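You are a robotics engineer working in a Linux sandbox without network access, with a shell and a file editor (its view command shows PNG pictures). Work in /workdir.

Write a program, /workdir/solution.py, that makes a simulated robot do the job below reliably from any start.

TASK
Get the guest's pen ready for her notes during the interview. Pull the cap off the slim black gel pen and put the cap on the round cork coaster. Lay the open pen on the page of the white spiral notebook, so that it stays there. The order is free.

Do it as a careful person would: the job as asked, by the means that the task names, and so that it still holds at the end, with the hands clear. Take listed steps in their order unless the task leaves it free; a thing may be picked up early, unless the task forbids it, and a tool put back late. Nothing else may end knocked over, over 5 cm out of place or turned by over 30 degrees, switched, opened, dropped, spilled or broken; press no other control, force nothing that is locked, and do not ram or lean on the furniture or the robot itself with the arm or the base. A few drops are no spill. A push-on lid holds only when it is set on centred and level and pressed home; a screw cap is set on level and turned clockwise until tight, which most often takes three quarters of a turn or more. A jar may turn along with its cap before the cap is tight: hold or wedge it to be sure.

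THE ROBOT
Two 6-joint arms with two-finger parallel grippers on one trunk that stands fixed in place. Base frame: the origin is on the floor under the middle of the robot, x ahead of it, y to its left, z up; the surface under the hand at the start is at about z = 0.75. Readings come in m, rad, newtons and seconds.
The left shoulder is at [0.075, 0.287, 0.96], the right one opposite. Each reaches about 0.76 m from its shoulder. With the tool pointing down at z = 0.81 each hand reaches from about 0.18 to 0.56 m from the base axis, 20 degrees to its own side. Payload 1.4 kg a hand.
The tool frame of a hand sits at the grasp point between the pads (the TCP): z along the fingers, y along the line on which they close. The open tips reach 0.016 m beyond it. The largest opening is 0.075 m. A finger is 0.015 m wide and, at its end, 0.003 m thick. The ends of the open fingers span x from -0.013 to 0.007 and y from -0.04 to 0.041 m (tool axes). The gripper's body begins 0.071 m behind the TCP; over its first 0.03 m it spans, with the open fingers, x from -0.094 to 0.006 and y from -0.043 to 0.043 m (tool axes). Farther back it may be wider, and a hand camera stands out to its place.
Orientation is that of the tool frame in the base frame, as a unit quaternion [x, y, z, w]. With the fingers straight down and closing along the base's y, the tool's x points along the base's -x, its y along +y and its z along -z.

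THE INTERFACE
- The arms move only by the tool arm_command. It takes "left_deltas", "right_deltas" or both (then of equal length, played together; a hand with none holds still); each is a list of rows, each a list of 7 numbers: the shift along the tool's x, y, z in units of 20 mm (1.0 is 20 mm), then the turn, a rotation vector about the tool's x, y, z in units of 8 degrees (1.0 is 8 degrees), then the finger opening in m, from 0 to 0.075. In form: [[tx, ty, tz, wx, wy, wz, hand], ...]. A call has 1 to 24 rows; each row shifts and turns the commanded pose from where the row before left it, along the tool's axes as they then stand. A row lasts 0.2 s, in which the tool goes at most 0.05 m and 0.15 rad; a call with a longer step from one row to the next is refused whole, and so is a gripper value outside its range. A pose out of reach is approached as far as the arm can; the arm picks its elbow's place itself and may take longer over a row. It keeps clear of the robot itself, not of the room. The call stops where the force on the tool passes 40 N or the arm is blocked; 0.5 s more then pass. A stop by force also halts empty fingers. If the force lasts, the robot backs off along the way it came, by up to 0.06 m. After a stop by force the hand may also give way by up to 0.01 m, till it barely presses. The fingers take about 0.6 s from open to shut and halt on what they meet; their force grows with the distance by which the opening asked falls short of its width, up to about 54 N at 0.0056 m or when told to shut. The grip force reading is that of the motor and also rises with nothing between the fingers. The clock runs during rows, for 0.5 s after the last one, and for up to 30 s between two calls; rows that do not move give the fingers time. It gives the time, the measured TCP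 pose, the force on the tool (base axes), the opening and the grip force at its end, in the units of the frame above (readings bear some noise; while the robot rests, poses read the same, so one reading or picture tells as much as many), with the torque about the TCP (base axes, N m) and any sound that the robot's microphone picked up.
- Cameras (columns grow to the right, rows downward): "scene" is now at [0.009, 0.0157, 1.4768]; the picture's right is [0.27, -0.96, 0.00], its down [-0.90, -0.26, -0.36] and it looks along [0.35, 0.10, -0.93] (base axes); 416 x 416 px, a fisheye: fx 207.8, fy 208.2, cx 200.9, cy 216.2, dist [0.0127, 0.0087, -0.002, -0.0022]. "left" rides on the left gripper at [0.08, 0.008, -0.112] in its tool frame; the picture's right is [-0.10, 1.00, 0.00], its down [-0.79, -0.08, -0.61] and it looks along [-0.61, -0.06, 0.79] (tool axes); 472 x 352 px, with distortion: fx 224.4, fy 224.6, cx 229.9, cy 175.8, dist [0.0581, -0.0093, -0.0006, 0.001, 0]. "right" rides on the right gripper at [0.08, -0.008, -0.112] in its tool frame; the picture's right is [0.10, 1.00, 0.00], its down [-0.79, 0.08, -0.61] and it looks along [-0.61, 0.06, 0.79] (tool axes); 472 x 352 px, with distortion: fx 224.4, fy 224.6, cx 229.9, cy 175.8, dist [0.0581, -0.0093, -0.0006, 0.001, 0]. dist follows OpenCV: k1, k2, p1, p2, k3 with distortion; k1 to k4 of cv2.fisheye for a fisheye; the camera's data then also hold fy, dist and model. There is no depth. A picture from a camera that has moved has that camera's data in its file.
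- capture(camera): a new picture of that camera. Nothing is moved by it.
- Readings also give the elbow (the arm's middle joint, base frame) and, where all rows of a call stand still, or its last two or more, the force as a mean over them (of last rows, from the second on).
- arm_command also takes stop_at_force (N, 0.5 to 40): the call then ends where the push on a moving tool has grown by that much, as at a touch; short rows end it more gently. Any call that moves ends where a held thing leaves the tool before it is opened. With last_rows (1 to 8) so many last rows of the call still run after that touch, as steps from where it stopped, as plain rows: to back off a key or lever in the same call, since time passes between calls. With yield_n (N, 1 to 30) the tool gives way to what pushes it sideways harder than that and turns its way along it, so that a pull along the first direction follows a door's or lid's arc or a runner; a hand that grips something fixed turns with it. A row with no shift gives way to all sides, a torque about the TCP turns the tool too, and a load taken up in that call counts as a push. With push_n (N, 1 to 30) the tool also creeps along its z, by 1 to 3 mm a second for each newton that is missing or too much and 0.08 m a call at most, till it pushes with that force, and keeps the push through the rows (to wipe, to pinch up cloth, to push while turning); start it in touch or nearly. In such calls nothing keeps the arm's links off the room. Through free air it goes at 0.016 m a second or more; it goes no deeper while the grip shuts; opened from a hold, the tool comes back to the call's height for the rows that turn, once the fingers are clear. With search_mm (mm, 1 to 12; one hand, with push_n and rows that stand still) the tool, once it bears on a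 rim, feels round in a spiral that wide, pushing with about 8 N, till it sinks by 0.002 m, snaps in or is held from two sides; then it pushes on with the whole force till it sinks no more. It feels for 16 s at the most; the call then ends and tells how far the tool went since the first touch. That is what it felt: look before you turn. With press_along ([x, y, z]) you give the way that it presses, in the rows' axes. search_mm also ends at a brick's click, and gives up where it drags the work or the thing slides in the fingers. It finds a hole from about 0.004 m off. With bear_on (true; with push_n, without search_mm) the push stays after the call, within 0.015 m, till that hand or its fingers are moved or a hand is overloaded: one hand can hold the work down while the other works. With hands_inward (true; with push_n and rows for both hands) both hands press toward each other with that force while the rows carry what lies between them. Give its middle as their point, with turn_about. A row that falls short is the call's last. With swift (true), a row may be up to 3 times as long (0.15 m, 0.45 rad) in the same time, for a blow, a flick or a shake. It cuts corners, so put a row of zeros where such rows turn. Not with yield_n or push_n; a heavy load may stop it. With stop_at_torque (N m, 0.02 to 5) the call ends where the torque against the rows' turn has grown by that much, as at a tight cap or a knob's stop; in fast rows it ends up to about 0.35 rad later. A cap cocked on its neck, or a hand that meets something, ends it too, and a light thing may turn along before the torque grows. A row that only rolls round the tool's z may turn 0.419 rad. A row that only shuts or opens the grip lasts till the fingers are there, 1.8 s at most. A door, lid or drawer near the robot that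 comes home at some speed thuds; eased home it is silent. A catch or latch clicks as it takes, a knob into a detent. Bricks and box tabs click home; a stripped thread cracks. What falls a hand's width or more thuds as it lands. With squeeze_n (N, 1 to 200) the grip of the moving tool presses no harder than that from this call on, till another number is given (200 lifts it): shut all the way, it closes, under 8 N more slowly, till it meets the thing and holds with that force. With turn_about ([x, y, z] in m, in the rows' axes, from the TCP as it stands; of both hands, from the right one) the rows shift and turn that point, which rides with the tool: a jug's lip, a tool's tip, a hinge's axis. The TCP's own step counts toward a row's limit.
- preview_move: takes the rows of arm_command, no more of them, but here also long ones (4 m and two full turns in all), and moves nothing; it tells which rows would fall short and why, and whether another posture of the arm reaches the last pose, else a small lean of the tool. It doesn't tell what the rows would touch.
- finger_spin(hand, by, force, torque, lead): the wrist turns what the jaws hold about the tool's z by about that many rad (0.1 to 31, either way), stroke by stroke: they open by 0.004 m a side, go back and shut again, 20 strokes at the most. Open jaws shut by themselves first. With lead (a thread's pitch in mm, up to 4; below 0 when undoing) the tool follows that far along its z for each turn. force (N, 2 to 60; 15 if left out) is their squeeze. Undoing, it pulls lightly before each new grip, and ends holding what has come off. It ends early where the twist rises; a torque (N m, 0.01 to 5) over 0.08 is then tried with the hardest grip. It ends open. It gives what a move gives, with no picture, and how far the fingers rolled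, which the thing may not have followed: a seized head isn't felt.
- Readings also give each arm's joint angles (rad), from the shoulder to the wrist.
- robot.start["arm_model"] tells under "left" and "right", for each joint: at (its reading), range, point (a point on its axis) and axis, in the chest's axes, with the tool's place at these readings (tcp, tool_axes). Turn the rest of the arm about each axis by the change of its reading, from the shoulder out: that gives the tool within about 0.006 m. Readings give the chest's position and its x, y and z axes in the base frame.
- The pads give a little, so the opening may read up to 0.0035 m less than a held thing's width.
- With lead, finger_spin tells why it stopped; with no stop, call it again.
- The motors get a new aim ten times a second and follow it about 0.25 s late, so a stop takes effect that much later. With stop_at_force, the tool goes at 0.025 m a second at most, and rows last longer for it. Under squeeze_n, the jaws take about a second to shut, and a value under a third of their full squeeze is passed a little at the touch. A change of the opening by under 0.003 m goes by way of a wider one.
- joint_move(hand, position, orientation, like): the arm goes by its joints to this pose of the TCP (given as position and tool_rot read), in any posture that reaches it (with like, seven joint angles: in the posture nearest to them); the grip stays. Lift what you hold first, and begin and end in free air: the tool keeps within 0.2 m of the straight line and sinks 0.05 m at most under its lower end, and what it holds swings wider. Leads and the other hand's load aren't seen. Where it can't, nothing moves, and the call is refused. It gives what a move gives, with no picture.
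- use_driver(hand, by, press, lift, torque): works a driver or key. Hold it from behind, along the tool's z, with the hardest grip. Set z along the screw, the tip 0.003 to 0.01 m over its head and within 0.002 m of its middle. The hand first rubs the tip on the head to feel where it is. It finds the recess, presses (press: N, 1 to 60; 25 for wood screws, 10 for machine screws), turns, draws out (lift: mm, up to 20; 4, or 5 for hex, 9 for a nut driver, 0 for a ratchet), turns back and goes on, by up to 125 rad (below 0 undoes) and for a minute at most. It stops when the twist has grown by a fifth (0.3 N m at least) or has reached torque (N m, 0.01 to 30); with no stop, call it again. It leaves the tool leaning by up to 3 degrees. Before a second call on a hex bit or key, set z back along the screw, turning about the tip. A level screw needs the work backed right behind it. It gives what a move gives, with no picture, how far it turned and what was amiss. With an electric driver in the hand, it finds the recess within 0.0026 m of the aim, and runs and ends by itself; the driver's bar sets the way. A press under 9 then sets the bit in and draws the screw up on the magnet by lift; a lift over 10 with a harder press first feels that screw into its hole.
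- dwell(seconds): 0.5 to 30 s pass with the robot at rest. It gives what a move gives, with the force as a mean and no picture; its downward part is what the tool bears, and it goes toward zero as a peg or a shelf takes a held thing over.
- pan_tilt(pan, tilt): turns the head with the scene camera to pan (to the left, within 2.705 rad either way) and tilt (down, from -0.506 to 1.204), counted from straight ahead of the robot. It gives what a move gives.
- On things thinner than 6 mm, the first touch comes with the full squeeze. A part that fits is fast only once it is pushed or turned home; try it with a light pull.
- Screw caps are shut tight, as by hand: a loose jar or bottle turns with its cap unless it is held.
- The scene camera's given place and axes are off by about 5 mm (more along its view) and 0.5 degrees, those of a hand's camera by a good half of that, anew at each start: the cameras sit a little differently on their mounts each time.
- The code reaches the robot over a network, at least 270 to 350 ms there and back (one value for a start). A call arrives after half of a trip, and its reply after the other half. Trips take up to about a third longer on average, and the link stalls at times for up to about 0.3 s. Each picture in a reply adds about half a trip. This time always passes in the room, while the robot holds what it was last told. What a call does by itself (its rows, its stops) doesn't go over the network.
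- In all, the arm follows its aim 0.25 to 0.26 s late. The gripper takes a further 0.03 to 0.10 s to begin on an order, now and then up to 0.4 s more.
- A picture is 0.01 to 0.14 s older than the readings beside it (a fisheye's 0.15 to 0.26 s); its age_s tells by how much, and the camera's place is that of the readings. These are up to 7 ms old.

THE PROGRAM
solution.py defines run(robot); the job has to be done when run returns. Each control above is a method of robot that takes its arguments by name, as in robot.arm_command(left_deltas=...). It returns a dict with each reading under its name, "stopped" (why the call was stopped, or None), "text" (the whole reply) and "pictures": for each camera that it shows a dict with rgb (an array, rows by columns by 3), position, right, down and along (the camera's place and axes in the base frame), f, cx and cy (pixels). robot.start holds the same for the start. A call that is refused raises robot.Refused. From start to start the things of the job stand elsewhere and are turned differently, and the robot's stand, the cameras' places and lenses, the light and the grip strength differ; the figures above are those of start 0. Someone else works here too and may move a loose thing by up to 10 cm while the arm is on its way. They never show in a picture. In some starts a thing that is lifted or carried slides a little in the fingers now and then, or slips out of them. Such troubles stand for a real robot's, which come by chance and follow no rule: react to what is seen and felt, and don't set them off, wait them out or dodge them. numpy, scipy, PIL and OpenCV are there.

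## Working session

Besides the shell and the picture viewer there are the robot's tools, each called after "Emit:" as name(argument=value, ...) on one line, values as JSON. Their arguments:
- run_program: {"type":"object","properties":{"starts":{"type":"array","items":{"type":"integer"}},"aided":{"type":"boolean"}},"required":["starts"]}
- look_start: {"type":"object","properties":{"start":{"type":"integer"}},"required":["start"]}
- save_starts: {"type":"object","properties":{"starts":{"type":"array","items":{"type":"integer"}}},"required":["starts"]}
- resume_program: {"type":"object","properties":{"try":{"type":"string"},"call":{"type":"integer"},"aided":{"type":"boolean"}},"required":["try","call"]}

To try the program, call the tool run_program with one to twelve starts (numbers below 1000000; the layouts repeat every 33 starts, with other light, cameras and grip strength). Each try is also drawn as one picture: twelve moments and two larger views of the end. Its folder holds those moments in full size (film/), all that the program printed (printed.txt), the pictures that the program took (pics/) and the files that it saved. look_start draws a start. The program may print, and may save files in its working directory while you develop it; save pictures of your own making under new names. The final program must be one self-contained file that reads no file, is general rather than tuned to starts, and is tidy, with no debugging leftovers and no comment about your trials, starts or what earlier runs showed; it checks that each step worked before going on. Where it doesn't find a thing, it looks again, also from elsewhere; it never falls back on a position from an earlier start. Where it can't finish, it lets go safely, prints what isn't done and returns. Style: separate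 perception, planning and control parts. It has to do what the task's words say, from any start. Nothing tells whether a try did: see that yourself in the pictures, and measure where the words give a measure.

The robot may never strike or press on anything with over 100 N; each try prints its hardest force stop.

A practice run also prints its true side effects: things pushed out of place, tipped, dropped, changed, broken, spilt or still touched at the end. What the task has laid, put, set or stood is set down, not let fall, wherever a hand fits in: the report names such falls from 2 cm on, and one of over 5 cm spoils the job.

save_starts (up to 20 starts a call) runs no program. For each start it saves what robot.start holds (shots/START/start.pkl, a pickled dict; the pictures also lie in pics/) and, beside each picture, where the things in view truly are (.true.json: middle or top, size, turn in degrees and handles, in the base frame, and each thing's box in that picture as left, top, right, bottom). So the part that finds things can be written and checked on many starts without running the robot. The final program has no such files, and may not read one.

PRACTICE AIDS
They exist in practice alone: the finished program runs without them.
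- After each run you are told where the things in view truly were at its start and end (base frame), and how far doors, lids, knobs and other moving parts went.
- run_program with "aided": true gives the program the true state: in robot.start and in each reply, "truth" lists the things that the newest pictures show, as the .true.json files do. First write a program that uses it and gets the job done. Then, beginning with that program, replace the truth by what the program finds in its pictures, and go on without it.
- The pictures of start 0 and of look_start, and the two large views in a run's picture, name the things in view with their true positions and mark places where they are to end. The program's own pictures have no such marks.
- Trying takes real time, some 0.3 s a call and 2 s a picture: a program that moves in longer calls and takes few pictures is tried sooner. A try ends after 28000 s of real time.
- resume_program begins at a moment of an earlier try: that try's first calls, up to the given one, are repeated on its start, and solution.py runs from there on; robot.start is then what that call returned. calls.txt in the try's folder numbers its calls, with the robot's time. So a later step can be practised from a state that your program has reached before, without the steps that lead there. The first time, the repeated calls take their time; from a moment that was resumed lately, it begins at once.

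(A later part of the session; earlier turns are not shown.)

Emit:
run_program(starts=[33,35,37,32,38,39], aided=true)

```text
start 33: the program ran to its end; ended at 246 s after 111 calls; force stops 0; side effects: none; picture: runs/014_start33/film.png
truly, at the start (base frame, m): gel pen middle [0.52, -0.089, 0.755], turned -120.0 degrees; coaster middle [0.545, -0.235, 0.753], turned 139.0 degrees; spiral notebook middle [0.651, 0.077, 0.761], turned 45.0 degrees; water bottle middle [0.29, -0.38, 0.856], turned 20.0 degrees; pen cap middle [0.582, -0.126, 0.756], turned -120.0 degrees; tall glass middle [0.36, -0.48, 0.825], turned 0.0 degrees; sponge middle [0.6, -0.44, 0.766]; marker pen cap middle [0.693, -0.385, 0.759], turned 85.0 degrees
truly, at the end (base frame, m): gel pen middle [0.638, 0.072, 0.768], turned -117.0 degrees; coaster middle [0.545, -0.241, 0.753], turned 139.0 degrees; spiral notebook middle [0.651, 0.077, 0.761], turned 45.0 degrees; lid middle [0.29, -0.38, 0.96], turned 20.0 degrees; water bottle middle [0.29, -0.38, 0.856], turned 20.0 degrees; tall glass middle [0.36, -0.48, 0.825], turned 0.0 degrees; mug middle [0.37, -0.64, 0.797], turned -160.0 degrees; dial middle [0.52, -0.57, 0.798], turned to 0.0 degrees (shut 0.0, open 355.0); kitchen timer middle [0.52, -0.57, 0.767], turned 10.0 degrees; sponge middle [0.6, -0.44, 0.766]
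truly, parts that move: dial turns from 0 (shut) to 355 (open) degrees: 0 at the start, 0 to 0 on the way, 0 at the end; guest boom forearm turns from 0 (shut) to 45 (open) degrees: -0 at the start, -0 to -0 on the way, -0 at the end; guest boom arm turns from 0 (shut) to 45 (open) degrees: -0 at the start, -0 to -0 on the way, -0 at the end; guest shock mount turns from 0 (shut) to 20 (open) degrees: -0 at the start, -0 to -0 on the way, -0 at the end; guest microphone clamp slides from -2 (shut) to 3 (open) mm: -0 at the start, -0 to -0 on the way, -0 at the end; guest pop screen turns from 0 (shut) to 150 (open) degrees: -0 at the start, -0 to -0 on the way, -0 at the end
faults ['f']
Setback: the right hand lost its hold.
Done.
calls 111 t 245 cpu 14

start 35: the program ran to its end; ended at 368 s after 171 calls; force stops 0; side effects: none; picture: runs/014_start35/film.png
truly, at the start (base frame, m): gel pen middle [0.52, -0.189, 0.755], turned -120.0 degrees; coaster middle [0.659, -0.335, 0.753], turned 16.0 degrees; spiral notebook middle [0.651, -0.023, 0.761], turned 45.0 degrees; lid middle [0.29, -0.48, 0.96], turned 20.0 degrees; water bottle middle [0.29, -0.48, 0.856], turned 20.0 degrees; pen cap middle [0.582, -0.226, 0.756], turned -120.0 degrees; tall glass middle [0.36, -0.58, 0.825], turned 0.0 degrees
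truly, at the end (base frame, m): gel pen middle [0.633, -0.012, 0.768], turned 65.0 degrees; coaster middle [0.659, -0.335, 0.753], turned 16.0 degrees; spiral notebook middle [0.658, -0.016, 0.761], turned 46.0 degrees; lid middle [0.29, -0.48, 0.96], turned 20.0 degrees; water bottle middle [0.29, -0.48, 0.856], turned 20.0 degrees; tall glass middle [0.36, -0.58, 0.825], turned 0.0 degrees; mug middle [0.37, -0.74, 0.797], turned -160.0 degrees; dial middle [0.52, -0.67, 0.798], turned to 0.0 degrees (shut 0.0, open 355.0); kitchen timer middle [0.52, -0.67, 0.767], turned 10.0 degrees; sponge middle [0.6, -0.54, 0.766]
truly, parts that move: dial turns from 0 (shut) to 355 (open) degrees: 0 at the start, 0 to 0 on the way, 0 at the end; guest boom forearm turns from 0 (shut) to 45 (open) degrees: -0 at the start, -0 to -0 on the way, -0 at the end; guest boom arm turns from 0 (shut) to 45 (open) degrees: -0 at the start, -0 to -0 on the way, -0 at the end; guest shock mount turns from 0 (shut) to 20 (open) degrees: -0 at the start, -0 to -0 on the way, -0 at the end; guest microphone clamp slides from -2 (shut) to 3 (open) mm: -0 at the start, -0 to -0 on the way, -0 at the end; guest pop screen turns from 0 (shut) to 150 (open) degrees: -0 at the start, -0 to -0 on the way, -0 at the end
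faults ['A']
Setback: the right hand lost its hold.
Setback: the right hand missed its grip.
Setback: the right hand missed its grip.
Setback: it no longer lies where it was seen.
Setback: the right hand missed its grip.
Setback: it no longer lies where it was seen.
Setback: it no longer lies where it was seen.
Setback: it no longer lies where it was seen.
Setback: the right hand missed its grip.
Giving up: too many tries failed.
Not done: put the cap on the coaster.
calls 171 t 368 cpu 24

start 37: the program ran to its end; ended at 227 s after 110 calls; force stops 0; side effects: none; picture: runs/014_start37/film.png
truly, at the start (base frame, m): gel pen middle [0.47, -0.089, 0.755], turned -120.0 degrees; coaster middle [0.501, -0.251, 0.753], turned -107.0 degrees; spiral notebook middle [0.601, 0.077, 0.761], turned 45.0 degrees; lid middle [0.24, -0.38, 0.96], turned 20.0 degrees; water bottle middle [0.24, -0.38, 0.856], turned 20.0 degrees; tall glass middle [0.31, -0.48, 0.825], turned 0.0 degrees; mug middle [0.32, -0.64, 0.797], turned -160.0 degrees; dial middle [0.47, -0.57, 0.798], turned to 0.0 degrees (shut 0.0, open 355.0); kitchen timer middle [0.47, -0.57, 0.767], turned 10.0 degrees; pen cap middle [0.532, -0.126, 0.756], turned -120.0 degrees; sponge middle [0.55, -0.44, 0.766]; guest pop screen middle [0.716, 0.331, 1.06], turned to -0.0 degrees (shut 0.0, open 150.0); highlighter cap middle [0.634, -0.454, 0.759], turned 98.0 degrees; guest microphone middle [0.786, 0.294, 0.982], turned -28.0 degrees
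truly, at the end (base frame, m): gel pen middle [0.604, 0.074, 0.768], turned 66.0 degrees; coaster middle [0.502, -0.251, 0.753], turned -108.0 degrees; spiral notebook middle [0.601, 0.078, 0.761], turned 45.0 degrees; lid middle [0.24, -0.38, 0.96], turned 20.0 degrees; tall glass middle [0.31, -0.48, 0.825], turned 0.0 degrees; water bottle middle [0.24, -0.38, 0.856], turned 20.0 degrees; mug middle [0.32, -0.64, 0.797], turned -160.0 degrees; dial middle [0.47, -0.57, 0.798], turned to 0.0 degrees (shut 0.0, open 355.0); kitchen timer middle [0.47, -0.57, 0.767], turned 10.0 degrees; sponge middle [0.55, -0.44, 0.766]; pen cap middle [0.499, -0.248, 0.761], turned -114.0 degrees; highlighter cap middle [0.634, -0.454, 0.759], turned 98.0 degrees
truly, parts that move: dial turns from 0 (shut) to 355 (open) degrees: 0 at the start, 0 to 0 on the way, 0 at the end; guest pop screen turns from 0 (shut) to 150 (open) degrees: -0 at the start, -0 to -0 on the way, -0 at the end; guest boom forearm turns from 0 (shut) to 45 (open) degrees: -0 at the start, -0 to -0 on the way, -0 at the end; guest boom arm turns from 0 (shut) to 45 (open) degrees: -0 at the start, -0 to -0 on the way, -0 at the end; guest shock mount turns from 0 (shut) to 20 (open) degrees: -0 at the start, -0 to -0 on the way, -0 at the end; guest microphone clamp slides from -2 (shut) to 3 (open) mm: -0 at the start, -0 to -0 on the way, -0 at the end
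faults ['C']
Setback: the right hand lost its hold.
Done.
calls 110 t 226 cpu 19

start 32: the program ran to its end; ended at 427 s after 195 calls; force stops 0; side effects: none; picture: runs/014_start32/film.png
truly, at the start (base frame, m): gel pen middle [0.52, -0.189, 0.755], turned -120.0 degrees; coaster middle [0.649, -0.373, 0.753], turned -177.0 degrees; spiral notebook middle [0.651, -0.023, 0.761], turned 45.0 degrees; lid middle [0.29, -0.48, 0.96], turned 20.0 degrees; water bottle middle [0.29, -0.48, 0.856], turned 20.0 degrees; pen cap middle [0.582, -0.226, 0.756], turned -120.0 degrees
truly, at the end (base frame, m): gel pen middle [0.624, -0.005, 0.768], turned 65.0 degrees; coaster middle [0.653, -0.373, 0.753], turned -177.0 degrees; spiral notebook middle [0.651, -0.023, 0.761], turned 45.0 degrees; lid middle [0.29, -0.48, 0.96], turned 20.0 degrees; water bottle middle [0.29, -0.48, 0.856], turned 20.0 degrees; tall glass middle [0.36, -0.58, 0.825], turned 0.0 degrees; mug middle [0.37, -0.74, 0.797], turned -160.0 degrees; dial middle [0.52, -0.67, 0.798], turned to 0.0 degrees (shut 0.0, open 355.0); kitchen timer middle [0.52, -0.67, 0.767], turned 10.0 degrees; sponge middle [0.6, -0.54, 0.766]
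truly, parts that move: dial turns from 0 (shut) to 355 (open) degrees: 0 at the start, 0 to 0 on the way, 0 at the end; guest boom forearm turns from 0 (shut) to 45 (open) degrees: -0 at the start, -0 to -0 on the way, -0 at the end; guest boom arm turns from 0 (shut) to 45 (open) degrees: -0 at the start, -0 to -0 on the way, -0 at the end; guest shock mount turns from 0 (shut) to 20 (open) degrees: -0 at the start, -0 to -0 on the way, -0 at the end; guest microphone clamp slides from -2 (shut) to 3 (open) mm: -0 at the start, -0 to -0 on the way, -0 at the end; guest pop screen turns from 0 (shut) to 150 (open) degrees: -0 at the start, -0 to -0 on the way, -0 at the end; guest boom swivel turns from 0 (shut) to 40 (open) degrees: -0 at the start, -0 to -0 on the way, -0 at the end
faults ['A', 'B']
Setback: the right hand lost its hold.
Setback: the left hand lost its hold.
Setback: it no longer lies where it was seen.
Setback: the right hand missed its grip.
Setback: the right hand missed its grip.
Done.
calls 195 t 427 cpu 40

start 38: the program ran to its end; ended at 230 s after 110 calls; force stops 0; side effects: none; picture: runs/014_start38/film.png
truly, at the start (base frame, m): gel pen middle [0.52, -0.139, 0.755], turned -120.0 degrees; coaster middle [0.513, -0.319, 0.753], turned 76.0 degrees; spiral notebook middle [0.651, 0.027, 0.761], turned 45.0 degrees; lid middle [0.29, -0.43, 0.96], turned 20.0 degrees; water bottle middle [0.29, -0.43, 0.856], turned 20.0 degrees; tall glass middle [0.36, -0.53, 0.825], turned 0.0 degrees; mug middle [0.37, -0.69, 0.797], turned -160.0 degrees; dial middle [0.52, -0.62, 0.798], turned to 0.0 degrees (shut 0.0, open 355.0); kitchen timer middle [0.52, -0.62, 0.767], turned 10.0 degrees; sponge middle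 [0.6, -0.49, 0.766]
truly, at the end (base frame, m): gel pen middle [0.637, 0.037, 0.768], turned -116.0 degrees; coaster middle [0.584, -0.314, 0.753], turned 75.0 degrees; spiral notebook middle [0.651, 0.028, 0.761], turned 45.0 degrees; lid middle [0.29, -0.43, 0.96], turned 20.0 degrees; water bottle middle [0.29, -0.43, 0.856], turned 20.0 degrees; tall glass middle [0.36, -0.53, 0.825], turned 0.0 degrees; mug middle [0.37, -0.69, 0.797], turned -160.0 degrees; dial middle [0.52, -0.62, 0.798], turned to 0.0 degrees (shut 0.0, open 355.0); kitchen timer middle [0.52, -0.62, 0.767], turned 10.0 degrees; sponge middle [0.6, -0.49, 0.766]; pen cap middle [0.591, -0.317, 0.761], turned -116.0 degrees
truly, parts that move: dial turns from 0 (shut) to 355 (open) degrees: 0 at the start, 0 to 0 on the way, 0 at the end; guest boom forearm turns from 0 (shut) to 45 (open) degrees: -0 at the start, -0 to -0 on the way, -0 at the end; guest boom arm turns from 0 (shut) to 45 (open) degrees: -0 at the start, -0 to -0 on the way, -0 at the end; guest shock mount turns from 0 (shut) to 20 (open) degrees: -0 at the start, -0 to -0 on the way, -0 at the end; guest microphone clamp slides from -2 (shut) to 3 (open) mm: -0 at the start, -0 to -0 on the way, -0 at the end; guest pop screen turns from 0 (shut) to 150 (open) degrees: -0 at the start, -0 to -0 on the way, -0 at the end; guest boom swivel turns from 0 (shut) to 40 (open) degrees: -0 at the start, -0 to -0 on the way, -0 at the end
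faults ['F']
Setback: the right hand lost its hold.
Done.
calls 110 t 230 cpu 15

start 39: the program ran to its end; ended at 300 s after 136 calls; force stops 0; side effects: none; picture: runs/014_start39/film.png
truly, at the start (base frame, m): gel pen middle [0.47, -0.089, 0.755], turned -120.0 degrees; coaster middle [0.4, -0.237, 0.753], turned -156.0 degrees; spiral notebook middle [0.601, 0.077, 0.761], turned 45.0 degrees; water bottle middle [0.24, -0.38, 0.856], turned 20.0 degrees; pen cap middle [0.532, -0.126, 0.756], turned -120.0 degrees; tall glass middle [0.31, -0.48, 0.825], turned 0.0 degrees; sponge middle [0.55, -0.44, 0.766]; guest pop screen middle [0.716, 0.331, 1.06], turned to -0.0 degrees (shut 0.0, open 150.0); guest microphone middle [0.786, 0.294, 0.982], turned -28.0 degrees; dial middle [0.47, -0.57, 0.798], turned to 0.0 degrees (shut 0.0, open 355.0)
truly, at the end (base frame, m): gel pen middle [0.592, 0.072, 0.768], turned 67.0 degrees; coaster middle [0.398, -0.24, 0.753], turned -157.0 degrees; spiral notebook middle [0.601, 0.077, 0.761], turned 45.0 degrees; lid middle [0.24, -0.38, 0.96], turned 20.0 degrees; tall glass middle [0.31, -0.48, 0.825], turned 0.0 degrees; water bottle middle [0.24, -0.38, 0.856], turned 20.0 degrees; mug middle [0.32, -0.64, 0.797], turned -160.0 degrees; dial middle [0.47, -0.57, 0.798], turned to 0.0 degrees (shut 0.0, open 355.0); kitchen timer middle [0.47, -0.57, 0.767], turned 10.0 degrees; sponge middle [0.55, -0.44, 0.766]; pen cap middle [0.395, -0.235, 0.762], turned -124.0 degrees; highlighter cap middle [0.634, -0.454, 0.759], turned 98.0 degrees
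truly, parts that move: guest pop screen turns from 0 (shut) to 150 (open) degrees: -0 at the start, -0 to -0 on the way, -0 at the end; dial turns from 0 (shut) to 355 (open) degrees: 0 at the start, 0 to 0 on the way, 0 at the end; guest boom forearm turns from 0 (shut) to 45 (open) degrees: -0 at the start, -0 to -0 on the way, -0 at the end; guest boom arm turns from 0 (shut) to 45 (open) degrees: -0 at the start, -0 to -0 on the way, -0 at the end; guest shock mount turns from 0 (shut) to 20 (open) degrees: -0 at the start, -0 to -0 on the way, -0 at the end; guest microphone clamp slides from -2 (shut) to 3 (open) mm: -0 at the start, -0 to -0 on the way, -0 at the end
faults ['D']
Setback: the right hand lost its hold.
Done.
calls 136 t 299 cpu 20
```

```bash
cd /workdir && cat dev/tr.py dev/crops.py dev/show.py; python dev/tr.py 014_start35 45:175 "pen cap" | cut -c1-200
```

```text
import sys
from lib import *
L=pickle.load(open(glob.glob('/workdir/runs/'+sys.argv[1])[0]+'/log.pkl','rb'));a,b=map(int,sys.argv[2].split(':'))
mm=lambda v:'('+','.join('%.0f'%(1000*x) for x in v)+')'
for e in L:
    if 'pic' in e or not a<=e['n']<=b: continue
    r=e['r'];T=e['T'];k='left' if 'left_deltas' in e['kw'] else 'right';p=np.array(r[k+'_position'])
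    print(e['n'],k[0],'/'.join(e['tag'].split('/')[-2:]),mm(p[:2]),'%.1f'%(1000*p[2]),'e'+mm(p-e['target'][1]) if 'target' in e else '','g%.1f'%(1000*r[k+'_finger_gap']),'F%.0f'%r[k+'_wrist_force'][2],'el%.2f'%r[k+'_joint angles'][3],*[n[-3:]+mm(T[n]['centre']) for n in (sys.argv[3].split(',') if len(sys.argv)>3 else ['gel pen','pen cap']) if n in T],(r['stopped'] or '')[:70],*[l for l in r['text'].split('\n') if 'heard' in l])
from show import *
ims=[]
for arg in sys.argv[1:]:
  run,a,b=arg.split(':')
  for e in pics(run):
    if int(a)<=e['n']<=int(b) and e['found'] and e['found'][0][0]=='find_rod':
        n,A,k,v=e['found'][0];sh=SH(A[0]);rod=S.Rod(**v['rod']);p=S.Picture(e['pic']);z=2 if sh==S.CAP else 1
        im=cv2.resize(e['pic']['rgb'],None,fx=z,fy=z,interpolation=cv2.INTER_CUBIC);draw(p,rod,sh,im,z);c=(z*p.project(rod.at(S.middle_of(sh)))).astype(int);im=im[max(0,c[1]-80):,max(0,c[0]-80):][:180,:160].copy();cv2.putText(im,'%d %.2f'%(e['n'],v['merit']),(3,174),0,.5,(255,255,0),1);ims.append(im)
save(grid(ims,12),'/workdir/m.png')
from t2 import *
SH=lambda l:tuple(S.Section(**d) for d in l)
def annot(e):
    im=e['pic']['rgb'].copy();p=S.Picture(e['pic']);txt=''
    for n,a,k,v in e.get('found',[]):
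        if n=='find_rod': draw(p,S.Rod(**v['rod']),SH(a[0]),im,1);txt+=' %.2f'%v.get('merit',0)
        elif n=='track_pen': draw(p,S.Rod(**v['rod']),S.CAPPED_PEN,im,1);txt+=' %.2f'%v['merit']
        elif n=='bears_something' or v is None: txt+=' '+str(v)
        elif n=='find_coaster': cv2.polylines(im,[np.round(p.project(v['middle']+.05*np.array([S.way_of(t) for t in range(0,360,15)]))).astype(np.int32)],True,(0,255,0))
        elif n=='find_page': cv2.polylines(im,[np.round(p.project(np.array([v['middle']+i*.14*S.way_of(v['heading'])+j*.105*S.way_of(v['heading']+90) for i,j in((1,1),(1,-1),(-1,-1),(-1,1))]))).astype(np.int32)],True,(255,0,0))
    im=cv2.resize(im[120:240,140:300],None,fx=2,fy=2,interpolation=cv2.INTER_CUBIC) if e['cam']=='scene' else im[:240,70:390].copy()
    cv2.putText(im,f"{e['n']} {e['cam'][0]} {e['tag'].split('/')[-1]}{txt}",(3,234),0,.5,(255,255,0),1);return im
if __name__=='__main__':
    a,b=map(int,sys.argv[2].split(':')) if len(sys.argv)>2 else (0,9999)
    P=[e for e in pics(sys.argv[1]) if a<=e['n']<=b and (len(sys.argv)<4 or e['tag'].endswith(tuple(sys.argv[3].split(','))))]
    save(grid([annot(e) for e in P[:30]],6),'/workdir/m.png');print(len(P))
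45 r go_high/move (289,-493) 1028.8 e(-1,-0,-1) g30.0 F-3 el1.40 cap(597,-161,755) 
46 l hover/move (609,-1) 812.0 e(1,-1,2) g9.5 F0 el0.67 cap(597,-161,755) 
47 l hover/move (609,0) 812.8 e(1,-1,3) g9.5 F-1 el0.66 cap(597,-161,755) 
49 l lay/move (606,1) 793.7 e(-2,0,-2) g9.5 F1 el0.74 cap(597,-161,755) 
50 l lay/touch_down (607,0) 792.1  g9.5 F2 el0.75 cap(597,-161,755) 
51 l lay/touch_down (606,0) 788.1  g9.5 F1 el0.75 cap(597,-161,755) 
52 l lay/touch_down (607,-0) 784.9  g9.5 F2 el0.76 cap(597,-161,755) 
53 l lay/touch_down (607,-0) 780.8  g9.5 F2 el0.76 cap(597,-161,755) 
54 l lay/touch_down (607,0) 775.9  g9.5 F2 el0.77 cap(597,-161,755) 
55 l lay/touch_down (607,1) 773.9  g9.5 F0 el0.77 cap(597,-161,755) 
56 l lay/touch_down (608,0) 773.1  g9.5 F3 el0.77 cap(597,-161,755) 
57 l lay/touch_down (610,-0) 772.6  g9.5 F3 el0.77 cap(597,-161,755) 
58 l lay/touch_down (610,-1) 773.4  g9.5 F1 el0.77 cap(597,-161,755) 
59 l release/open_to (608,1) 774.0  g14.5 F2 el0.76 cap(597,-161,755) 
60 l release/open_to (608,2) 773.9  g29.4 F0 el0.75 cap(597,-161,755) 
61 l back_off/move (579,18) 827.5 e(-1,1,-6) g29.4 F0 el1.04 cap(597,-161,755) 
62 l back_off/move (550,33) 883.2 e(-1,-1,-4) g29.4 F-2 el1.20 cap(597,-161,755) 
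63 l travel/move (572,21) 875.9 e(1,0,3) g75.0 F1 el0.84 cap(597,-161,755) 
65 l go_high/move (412,109) 1030.0 e(1,1,0) g75.0 F-2 el0.99 cap(597,-161,755) 
66 l go_high/move (288,492) 1027.3 e(-2,-1,-3) g75.0 F-2 el1.41 cap(597,-161,755) 
67 r go_high/move (396,-248) 1029.8 e(-0,1,-0) g74.8 F-1 el1.22 cap(597,-161,755) 
68 r travel/move (562,-225) 851.2 e(1,-0,3) g74.8 F0 el0.75 cap(597,-161,755) 
70 r travel/move (568,-153) 845.3 e(-1,0,-3) g74.8 F0 el0.83 cap(597,-161,755) 
72 r travel/move (566,-154) 849.8 e(-0,-0,3) g74.8 F0 el0.74 cap(597,-161,755) 
74 r pick/move (572,-125) 816.4 e(2,0,2) g39.7 F-0 el0.98 cap(597,-161,755) 
76 r pick/move (599,-142) 798.2 e(3,0,4) g39.7 F0 el0.89 cap(597,-161,755) 
78 r pick/move (590,-154) 778.1 e(0,-0,-1) g39.7 F-0 el0.97 cap(597,-161,755) 
79 r pick/touch_down (590,-154) 777.9  g39.7 F0 el0.98 cap(597,-161,755) 
80 r pick/touch_down (591,-154) 777.2  g39.7 F2 el0.98 cap(597,-161,755) 
81 r pick/touch_down (591,-154) 776.9  g39.7 F2 el0.98 cap(597,-161,755) 
82 r pick/touch_down (590,-154) 776.6  g39.7 F4 el0.98 cap(597,-161,755) 
83 r pick/touch_down (590,-154) 776.4  g39.7 F6 el0.98 cap(597,-161,755) 
84 r pick/touch_down (590,-154) 776.2  g39.7 F6 el0.98 cap(597,-161,755) 
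85 r pick/touch_down (590,-154) 776.4  g39.7 F6 el0.99 cap(597,-161,755) 
86 r fetch/pick (596,-152) 777.3  g19.5 F4 el0.99 cap(597,-161,755) 
87 r grip/open_to (596,-152) 776.9  g0.0 F4 el0.99 cap(602,-157,757) 
88 r grip/open_to (597,-151) 777.3  g35.1 F3 el0.98 cap(597,-161,755) 
89 r back_off/move (574,-143) 834.8 e(-3,-1,-8) g35.1 F-2 el1.03 cap(597,-161,755) 
90 r travel/move (566,-142) 851.2 e(2,1,3) g75.0 F1 el0.83 cap(597,-161,755) 
92 r pick/move (576,-141) 807.2 e(-2,-1,-7) g39.9 F2 el1.03 cap(597,-161,755) 
94 r pick/move (595,-154) 798.1 e(2,0,4) g39.9 F1 el0.92 cap(597,-161,755) 
96 r pick/move (594,-142) 777.1 e(-2,-1,-2) g39.9 F1 el1.00 cap(597,-161,755) 
97 r pick/touch_down (594,-141) 776.9  g39.9 F2 el1.00 cap(597,-161,755) 
98 r pick/touch_down (594,-142) 776.6  g39.9 F4 el1.00 cap(597,-161,755) 
99 r pick/touch_down (596,-141) 776.3  g39.9 F4 el0.99 cap(597,-161,755) 
100 r pick/touch_down (596,-141) 776.4  g39.9 F4 el0.99 cap(597,-161,755) 
101 r fetch/pick (598,-141) 777.5  g19.9 F4 el1.00 cap(601,-158,756) 
102 r grip/open_to (601,-139) 778.8  g0.0 F2 el0.99 cap(605,-154,757) 
103 r grip/open_to (600,-138) 778.1  g35.1 F3 el0.99 cap(601,-158,756) 
104 r back_off/move (574,-131) 837.5 e(-2,-1,-5) g35.1 F-3 el1.07 cap(597,-160,755) 
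105 r travel/move (570,-154) 851.1 e(2,0,3) g75.0 F-1 el0.83 cap(597,-160,755) 
107 r travel/move (567,-147) 845.1 e(-0,1,-3) g75.0 F-1 el0.88 cap(597,-160,755) 
109 r pick/move (582,-138) 816.1 e(0,0,2) g39.9 F-0 el1.08 cap(597,-160,755) 
111 r pick/move (579,-133) 797.4 e(1,1,3) g39.9 F1 el1.09 cap(597,-160,755) 
113 r back_off/move (563,-123) 863.8 e(1,0,0) g39.9 F-2 el1.06 cap(597,-160,755) 
114 r travel/move (574,-151) 851.9 e(2,-0,4) g75.0 F-0 el0.82 cap(597,-160,755) 
116 r travel/move (566,-132) 845.8 e(0,0,-2) g75.0 F-0 el0.85 cap(597,-160,755) 
118 r pick/move (574,-133) 815.4 e(-1,-0,1) g39.9 F-1 el1.03 cap(597,-160,755) 
120 r pick/move (592,-149) 797.7 e(1,2,4) g39.9 F1 el0.93 cap(597,-160,755) 
122 r pick/move (591,-138) 778.2 e(0,-0,-1) g39.9 F2 el1.00 cap(597,-160,755) 
123 r pick/touch_down (591,-137) 776.6  g39.9 F2 el1.00 cap(597,-160,755) 
124 r pick/touch_down (591,-137) 776.2  g39.9 F6 el1.01 cap(597,-160,755) 
125 r pick/touch_down (591,-137) 776.2  g39.9 F5 el1.01 cap(597,-160,755) 
126 r pick/touch_down (591,-137) 776.5  g39.9 F4 el1.01 cap(597,-160,755) 
127 r fetch/pick (596,-134) 777.1  g19.9 F4 el1.01 cap(597,-160,755) 
128 r grip/open_to (597,-133) 778.5  g0.0 F3 el1.01 cap(597,-160,755) 
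129 r grip/open_to (594,-134) 776.8  g35.1 F2 el1.01 cap(597,-160,755) 
130 r back_off/move (568,-127) 833.8 e(-4,-1,-7) g35.1 F-1 el1.09 cap(597,-160,755) 
131 r travel/move (569,-150) 850.4 e(1,-0,2) g75.0 F-0 el0.82 cap(597,-160,755) 
133 r pick/move (579,-141) 812.1 e(-1,-1,-2) g39.9 F1 el0.99 cap(597,-160,755) 
135 r pick/move (604,-145) 796.8 e(0,1,3) g39.9 F-0 el0.90 cap(597,-160,755) 
137 r back_off/move (579,-138) 854.1 e(-3,-1,-7) g39.9 F-2 el0.95 cap(597,-160,755) 
138 r travel/move (572,-155) 851.4 e(2,-1,3) g75.0 F-0 el0.81 cap(597,-160,755) 
140 r pick/move (567,-129) 809.8 e(-3,-1,-4) g39.9 F0 el0.99 cap(597,-160,755) 
142 r pick/move (591,-133) 798.7 e(3,2,4) g39.9 F1 el0.91 cap(597,-160,755) 
144 r back_off/move (570,-125) 863.9 e(-1,1,-0) g39.9 F-2 el0.94 cap(597,-160,755) 
145 r travel/move (570,-152) 850.6 e(0,1,2) g75.0 F-0 el0.84 cap(597,-160,755) 
147 r pick/move (575,-135) 811.7 e(-1,0,-2) g39.9 F2 el1.01 cap(597,-160,755) 
149 r pick/move (601,-140) 797.7 e(3,1,4) g39.9 F1 el0.92 cap(597,-160,755) 
151 r back_off/move (577,-132) 858.3 e(-1,-0,-4) g39.9 F-1 el0.96 cap(597,-160,755) 
152 r travel/move (570,-151) 850.8 e(1,1,3) g75.0 F1 el0.82 cap(597,-160,755) 
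154 r pick/move (579,-139) 814.4 e(-0,-0,0) g39.9 F1 el0.98 cap(597,-160,755) 
156 r pick/move (597,-136) 798.4 e(3,-0,4) g39.9 F1 el0.94 cap(597,-160,755) 
158 r pick/move (570,-129) 777.6 e(-1,-2,-1) g39.9 F-0 el1.07 cap(597,-160,755) 
159 r pick/touch_down (569,-128) 777.1  g39.9 F-0 el1.07 cap(597,-160,755) 
160 r pick/touch_down (569,-128) 777.0  g39.9 F1 el1.07 cap(597,-160,755) 
161 r pick/touch_down (569,-128) 776.7  g39.9 F3 el1.08 cap(597,-160,755) 
162 r pick/touch_down (569,-128) 776.4  g39.9 F4 el1.08 cap(597,-160,755) 
163 r pick/touch_down (569,-128) 776.4  g39.9 F5 el1.08 cap(597,-160,755) 
164 r pick/touch_down (569,-128) 776.1  g39.9 F7 el1.08 cap(597,-160,755) 
165 r pick/touch_down (569,-128) 776.2  g39.9 F5 el1.08 cap(597,-160,755) 
166 r fetch/pick (576,-125) 776.9  g19.7 F4 el1.08 cap(597,-160,755) 
167 r grip/open_to (576,-125) 774.1  g0.0 F2 el1.08 cap(597,-160,755) 
168 r grip/open_to (572,-127) 771.2  g35.1 F2 el1.08 cap(597,-160,755) 
169 r back_off/move (552,-113) 833.0 e(-0,0,-2) g35.1 F-2 el1.07 cap(597,-160,755) 
170 r go_high/move (433,-158) 1033.0 e(-0,-1,3) g35.1 F-1 el0.99 cap(597,-160,755) 
171 r go_high/move (289,-493) 1028.3 e(-0,-0,-2) g35.1 F-3 el1.40 cap(597,-160,755) 
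```

```bash
cd /workdir && python dev/show.py 014_start35 68:170
```

```text
28
```

View /workdir/m.png

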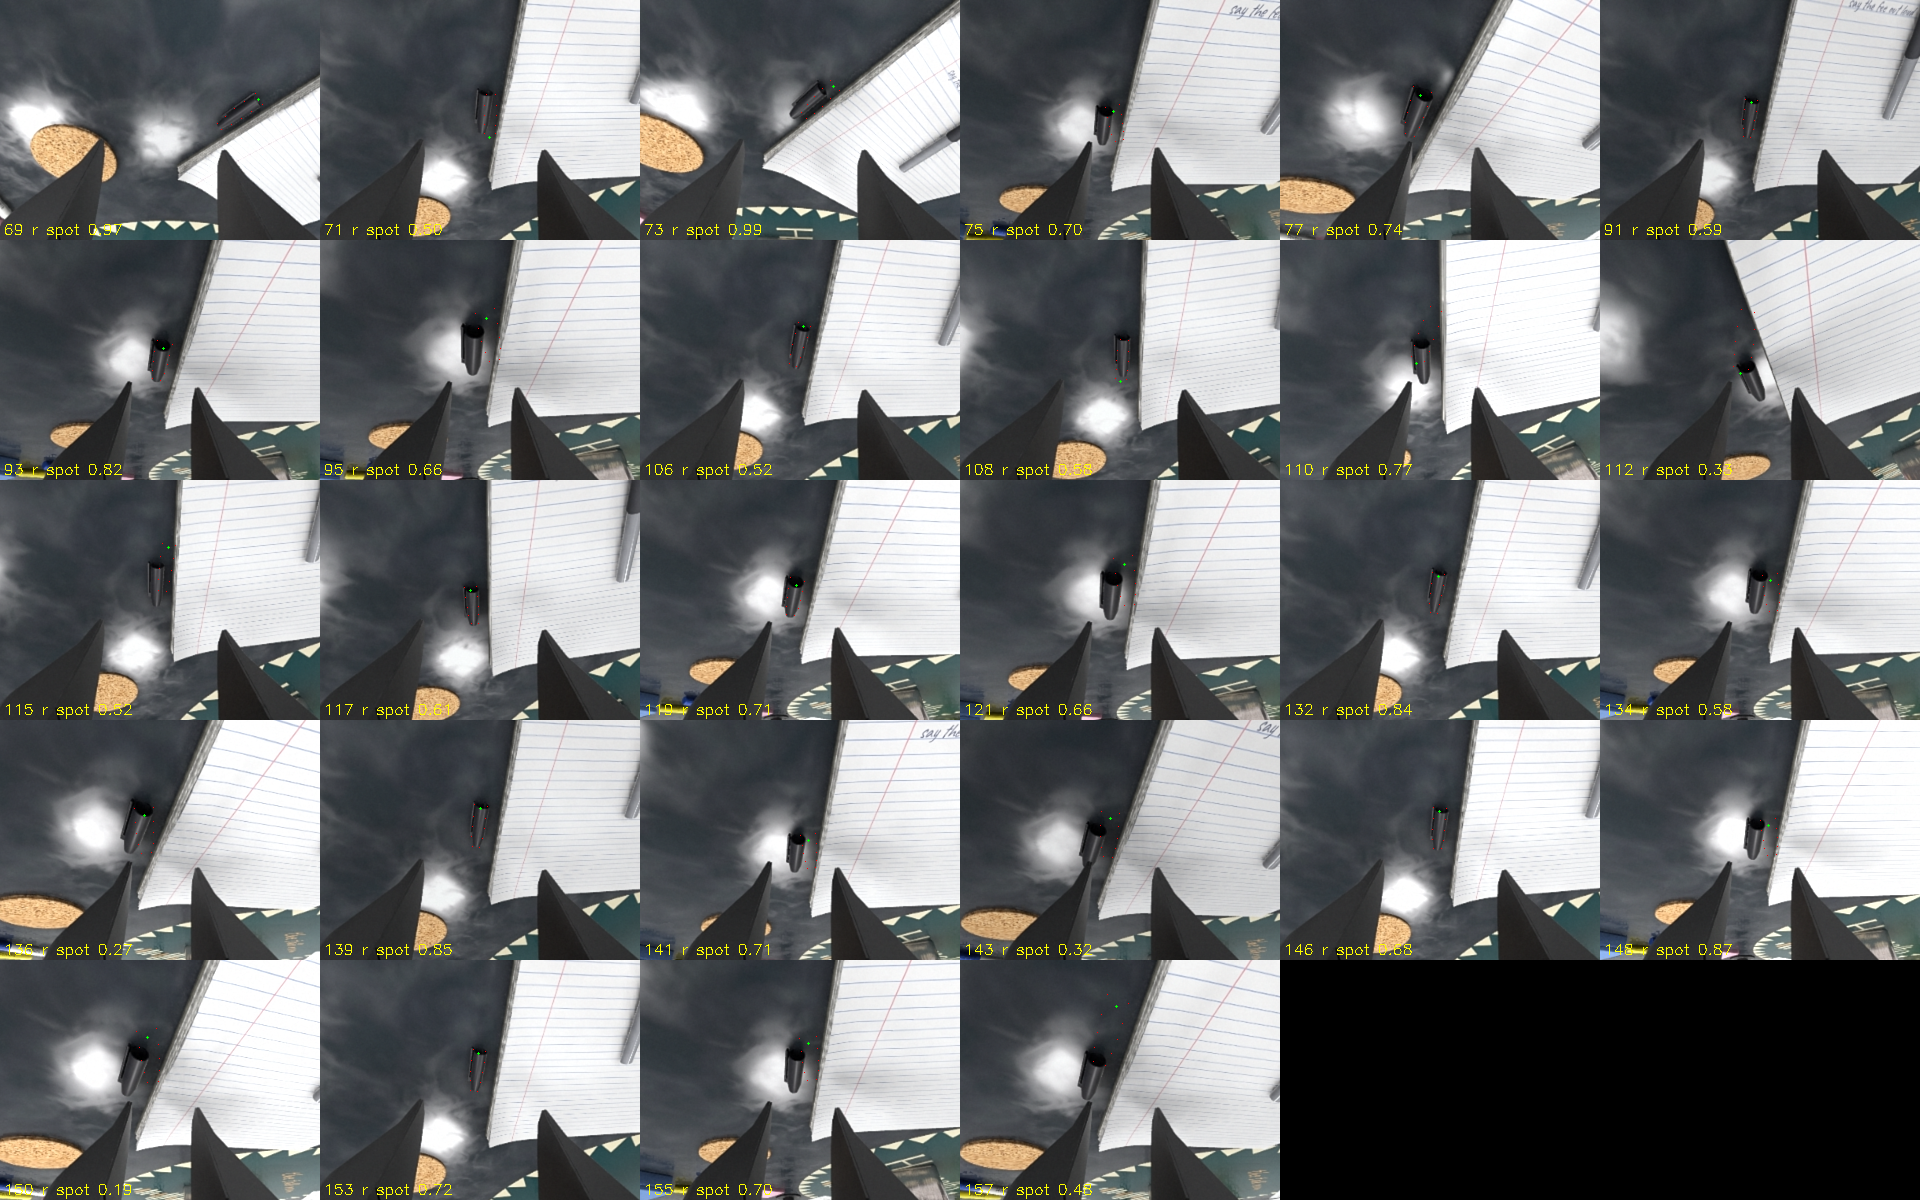

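```bash
cd /workdir && cp dev/sol.py solution.py && cp dev/sol.py dev/sol_v1.py
```

```text
(no output)
```

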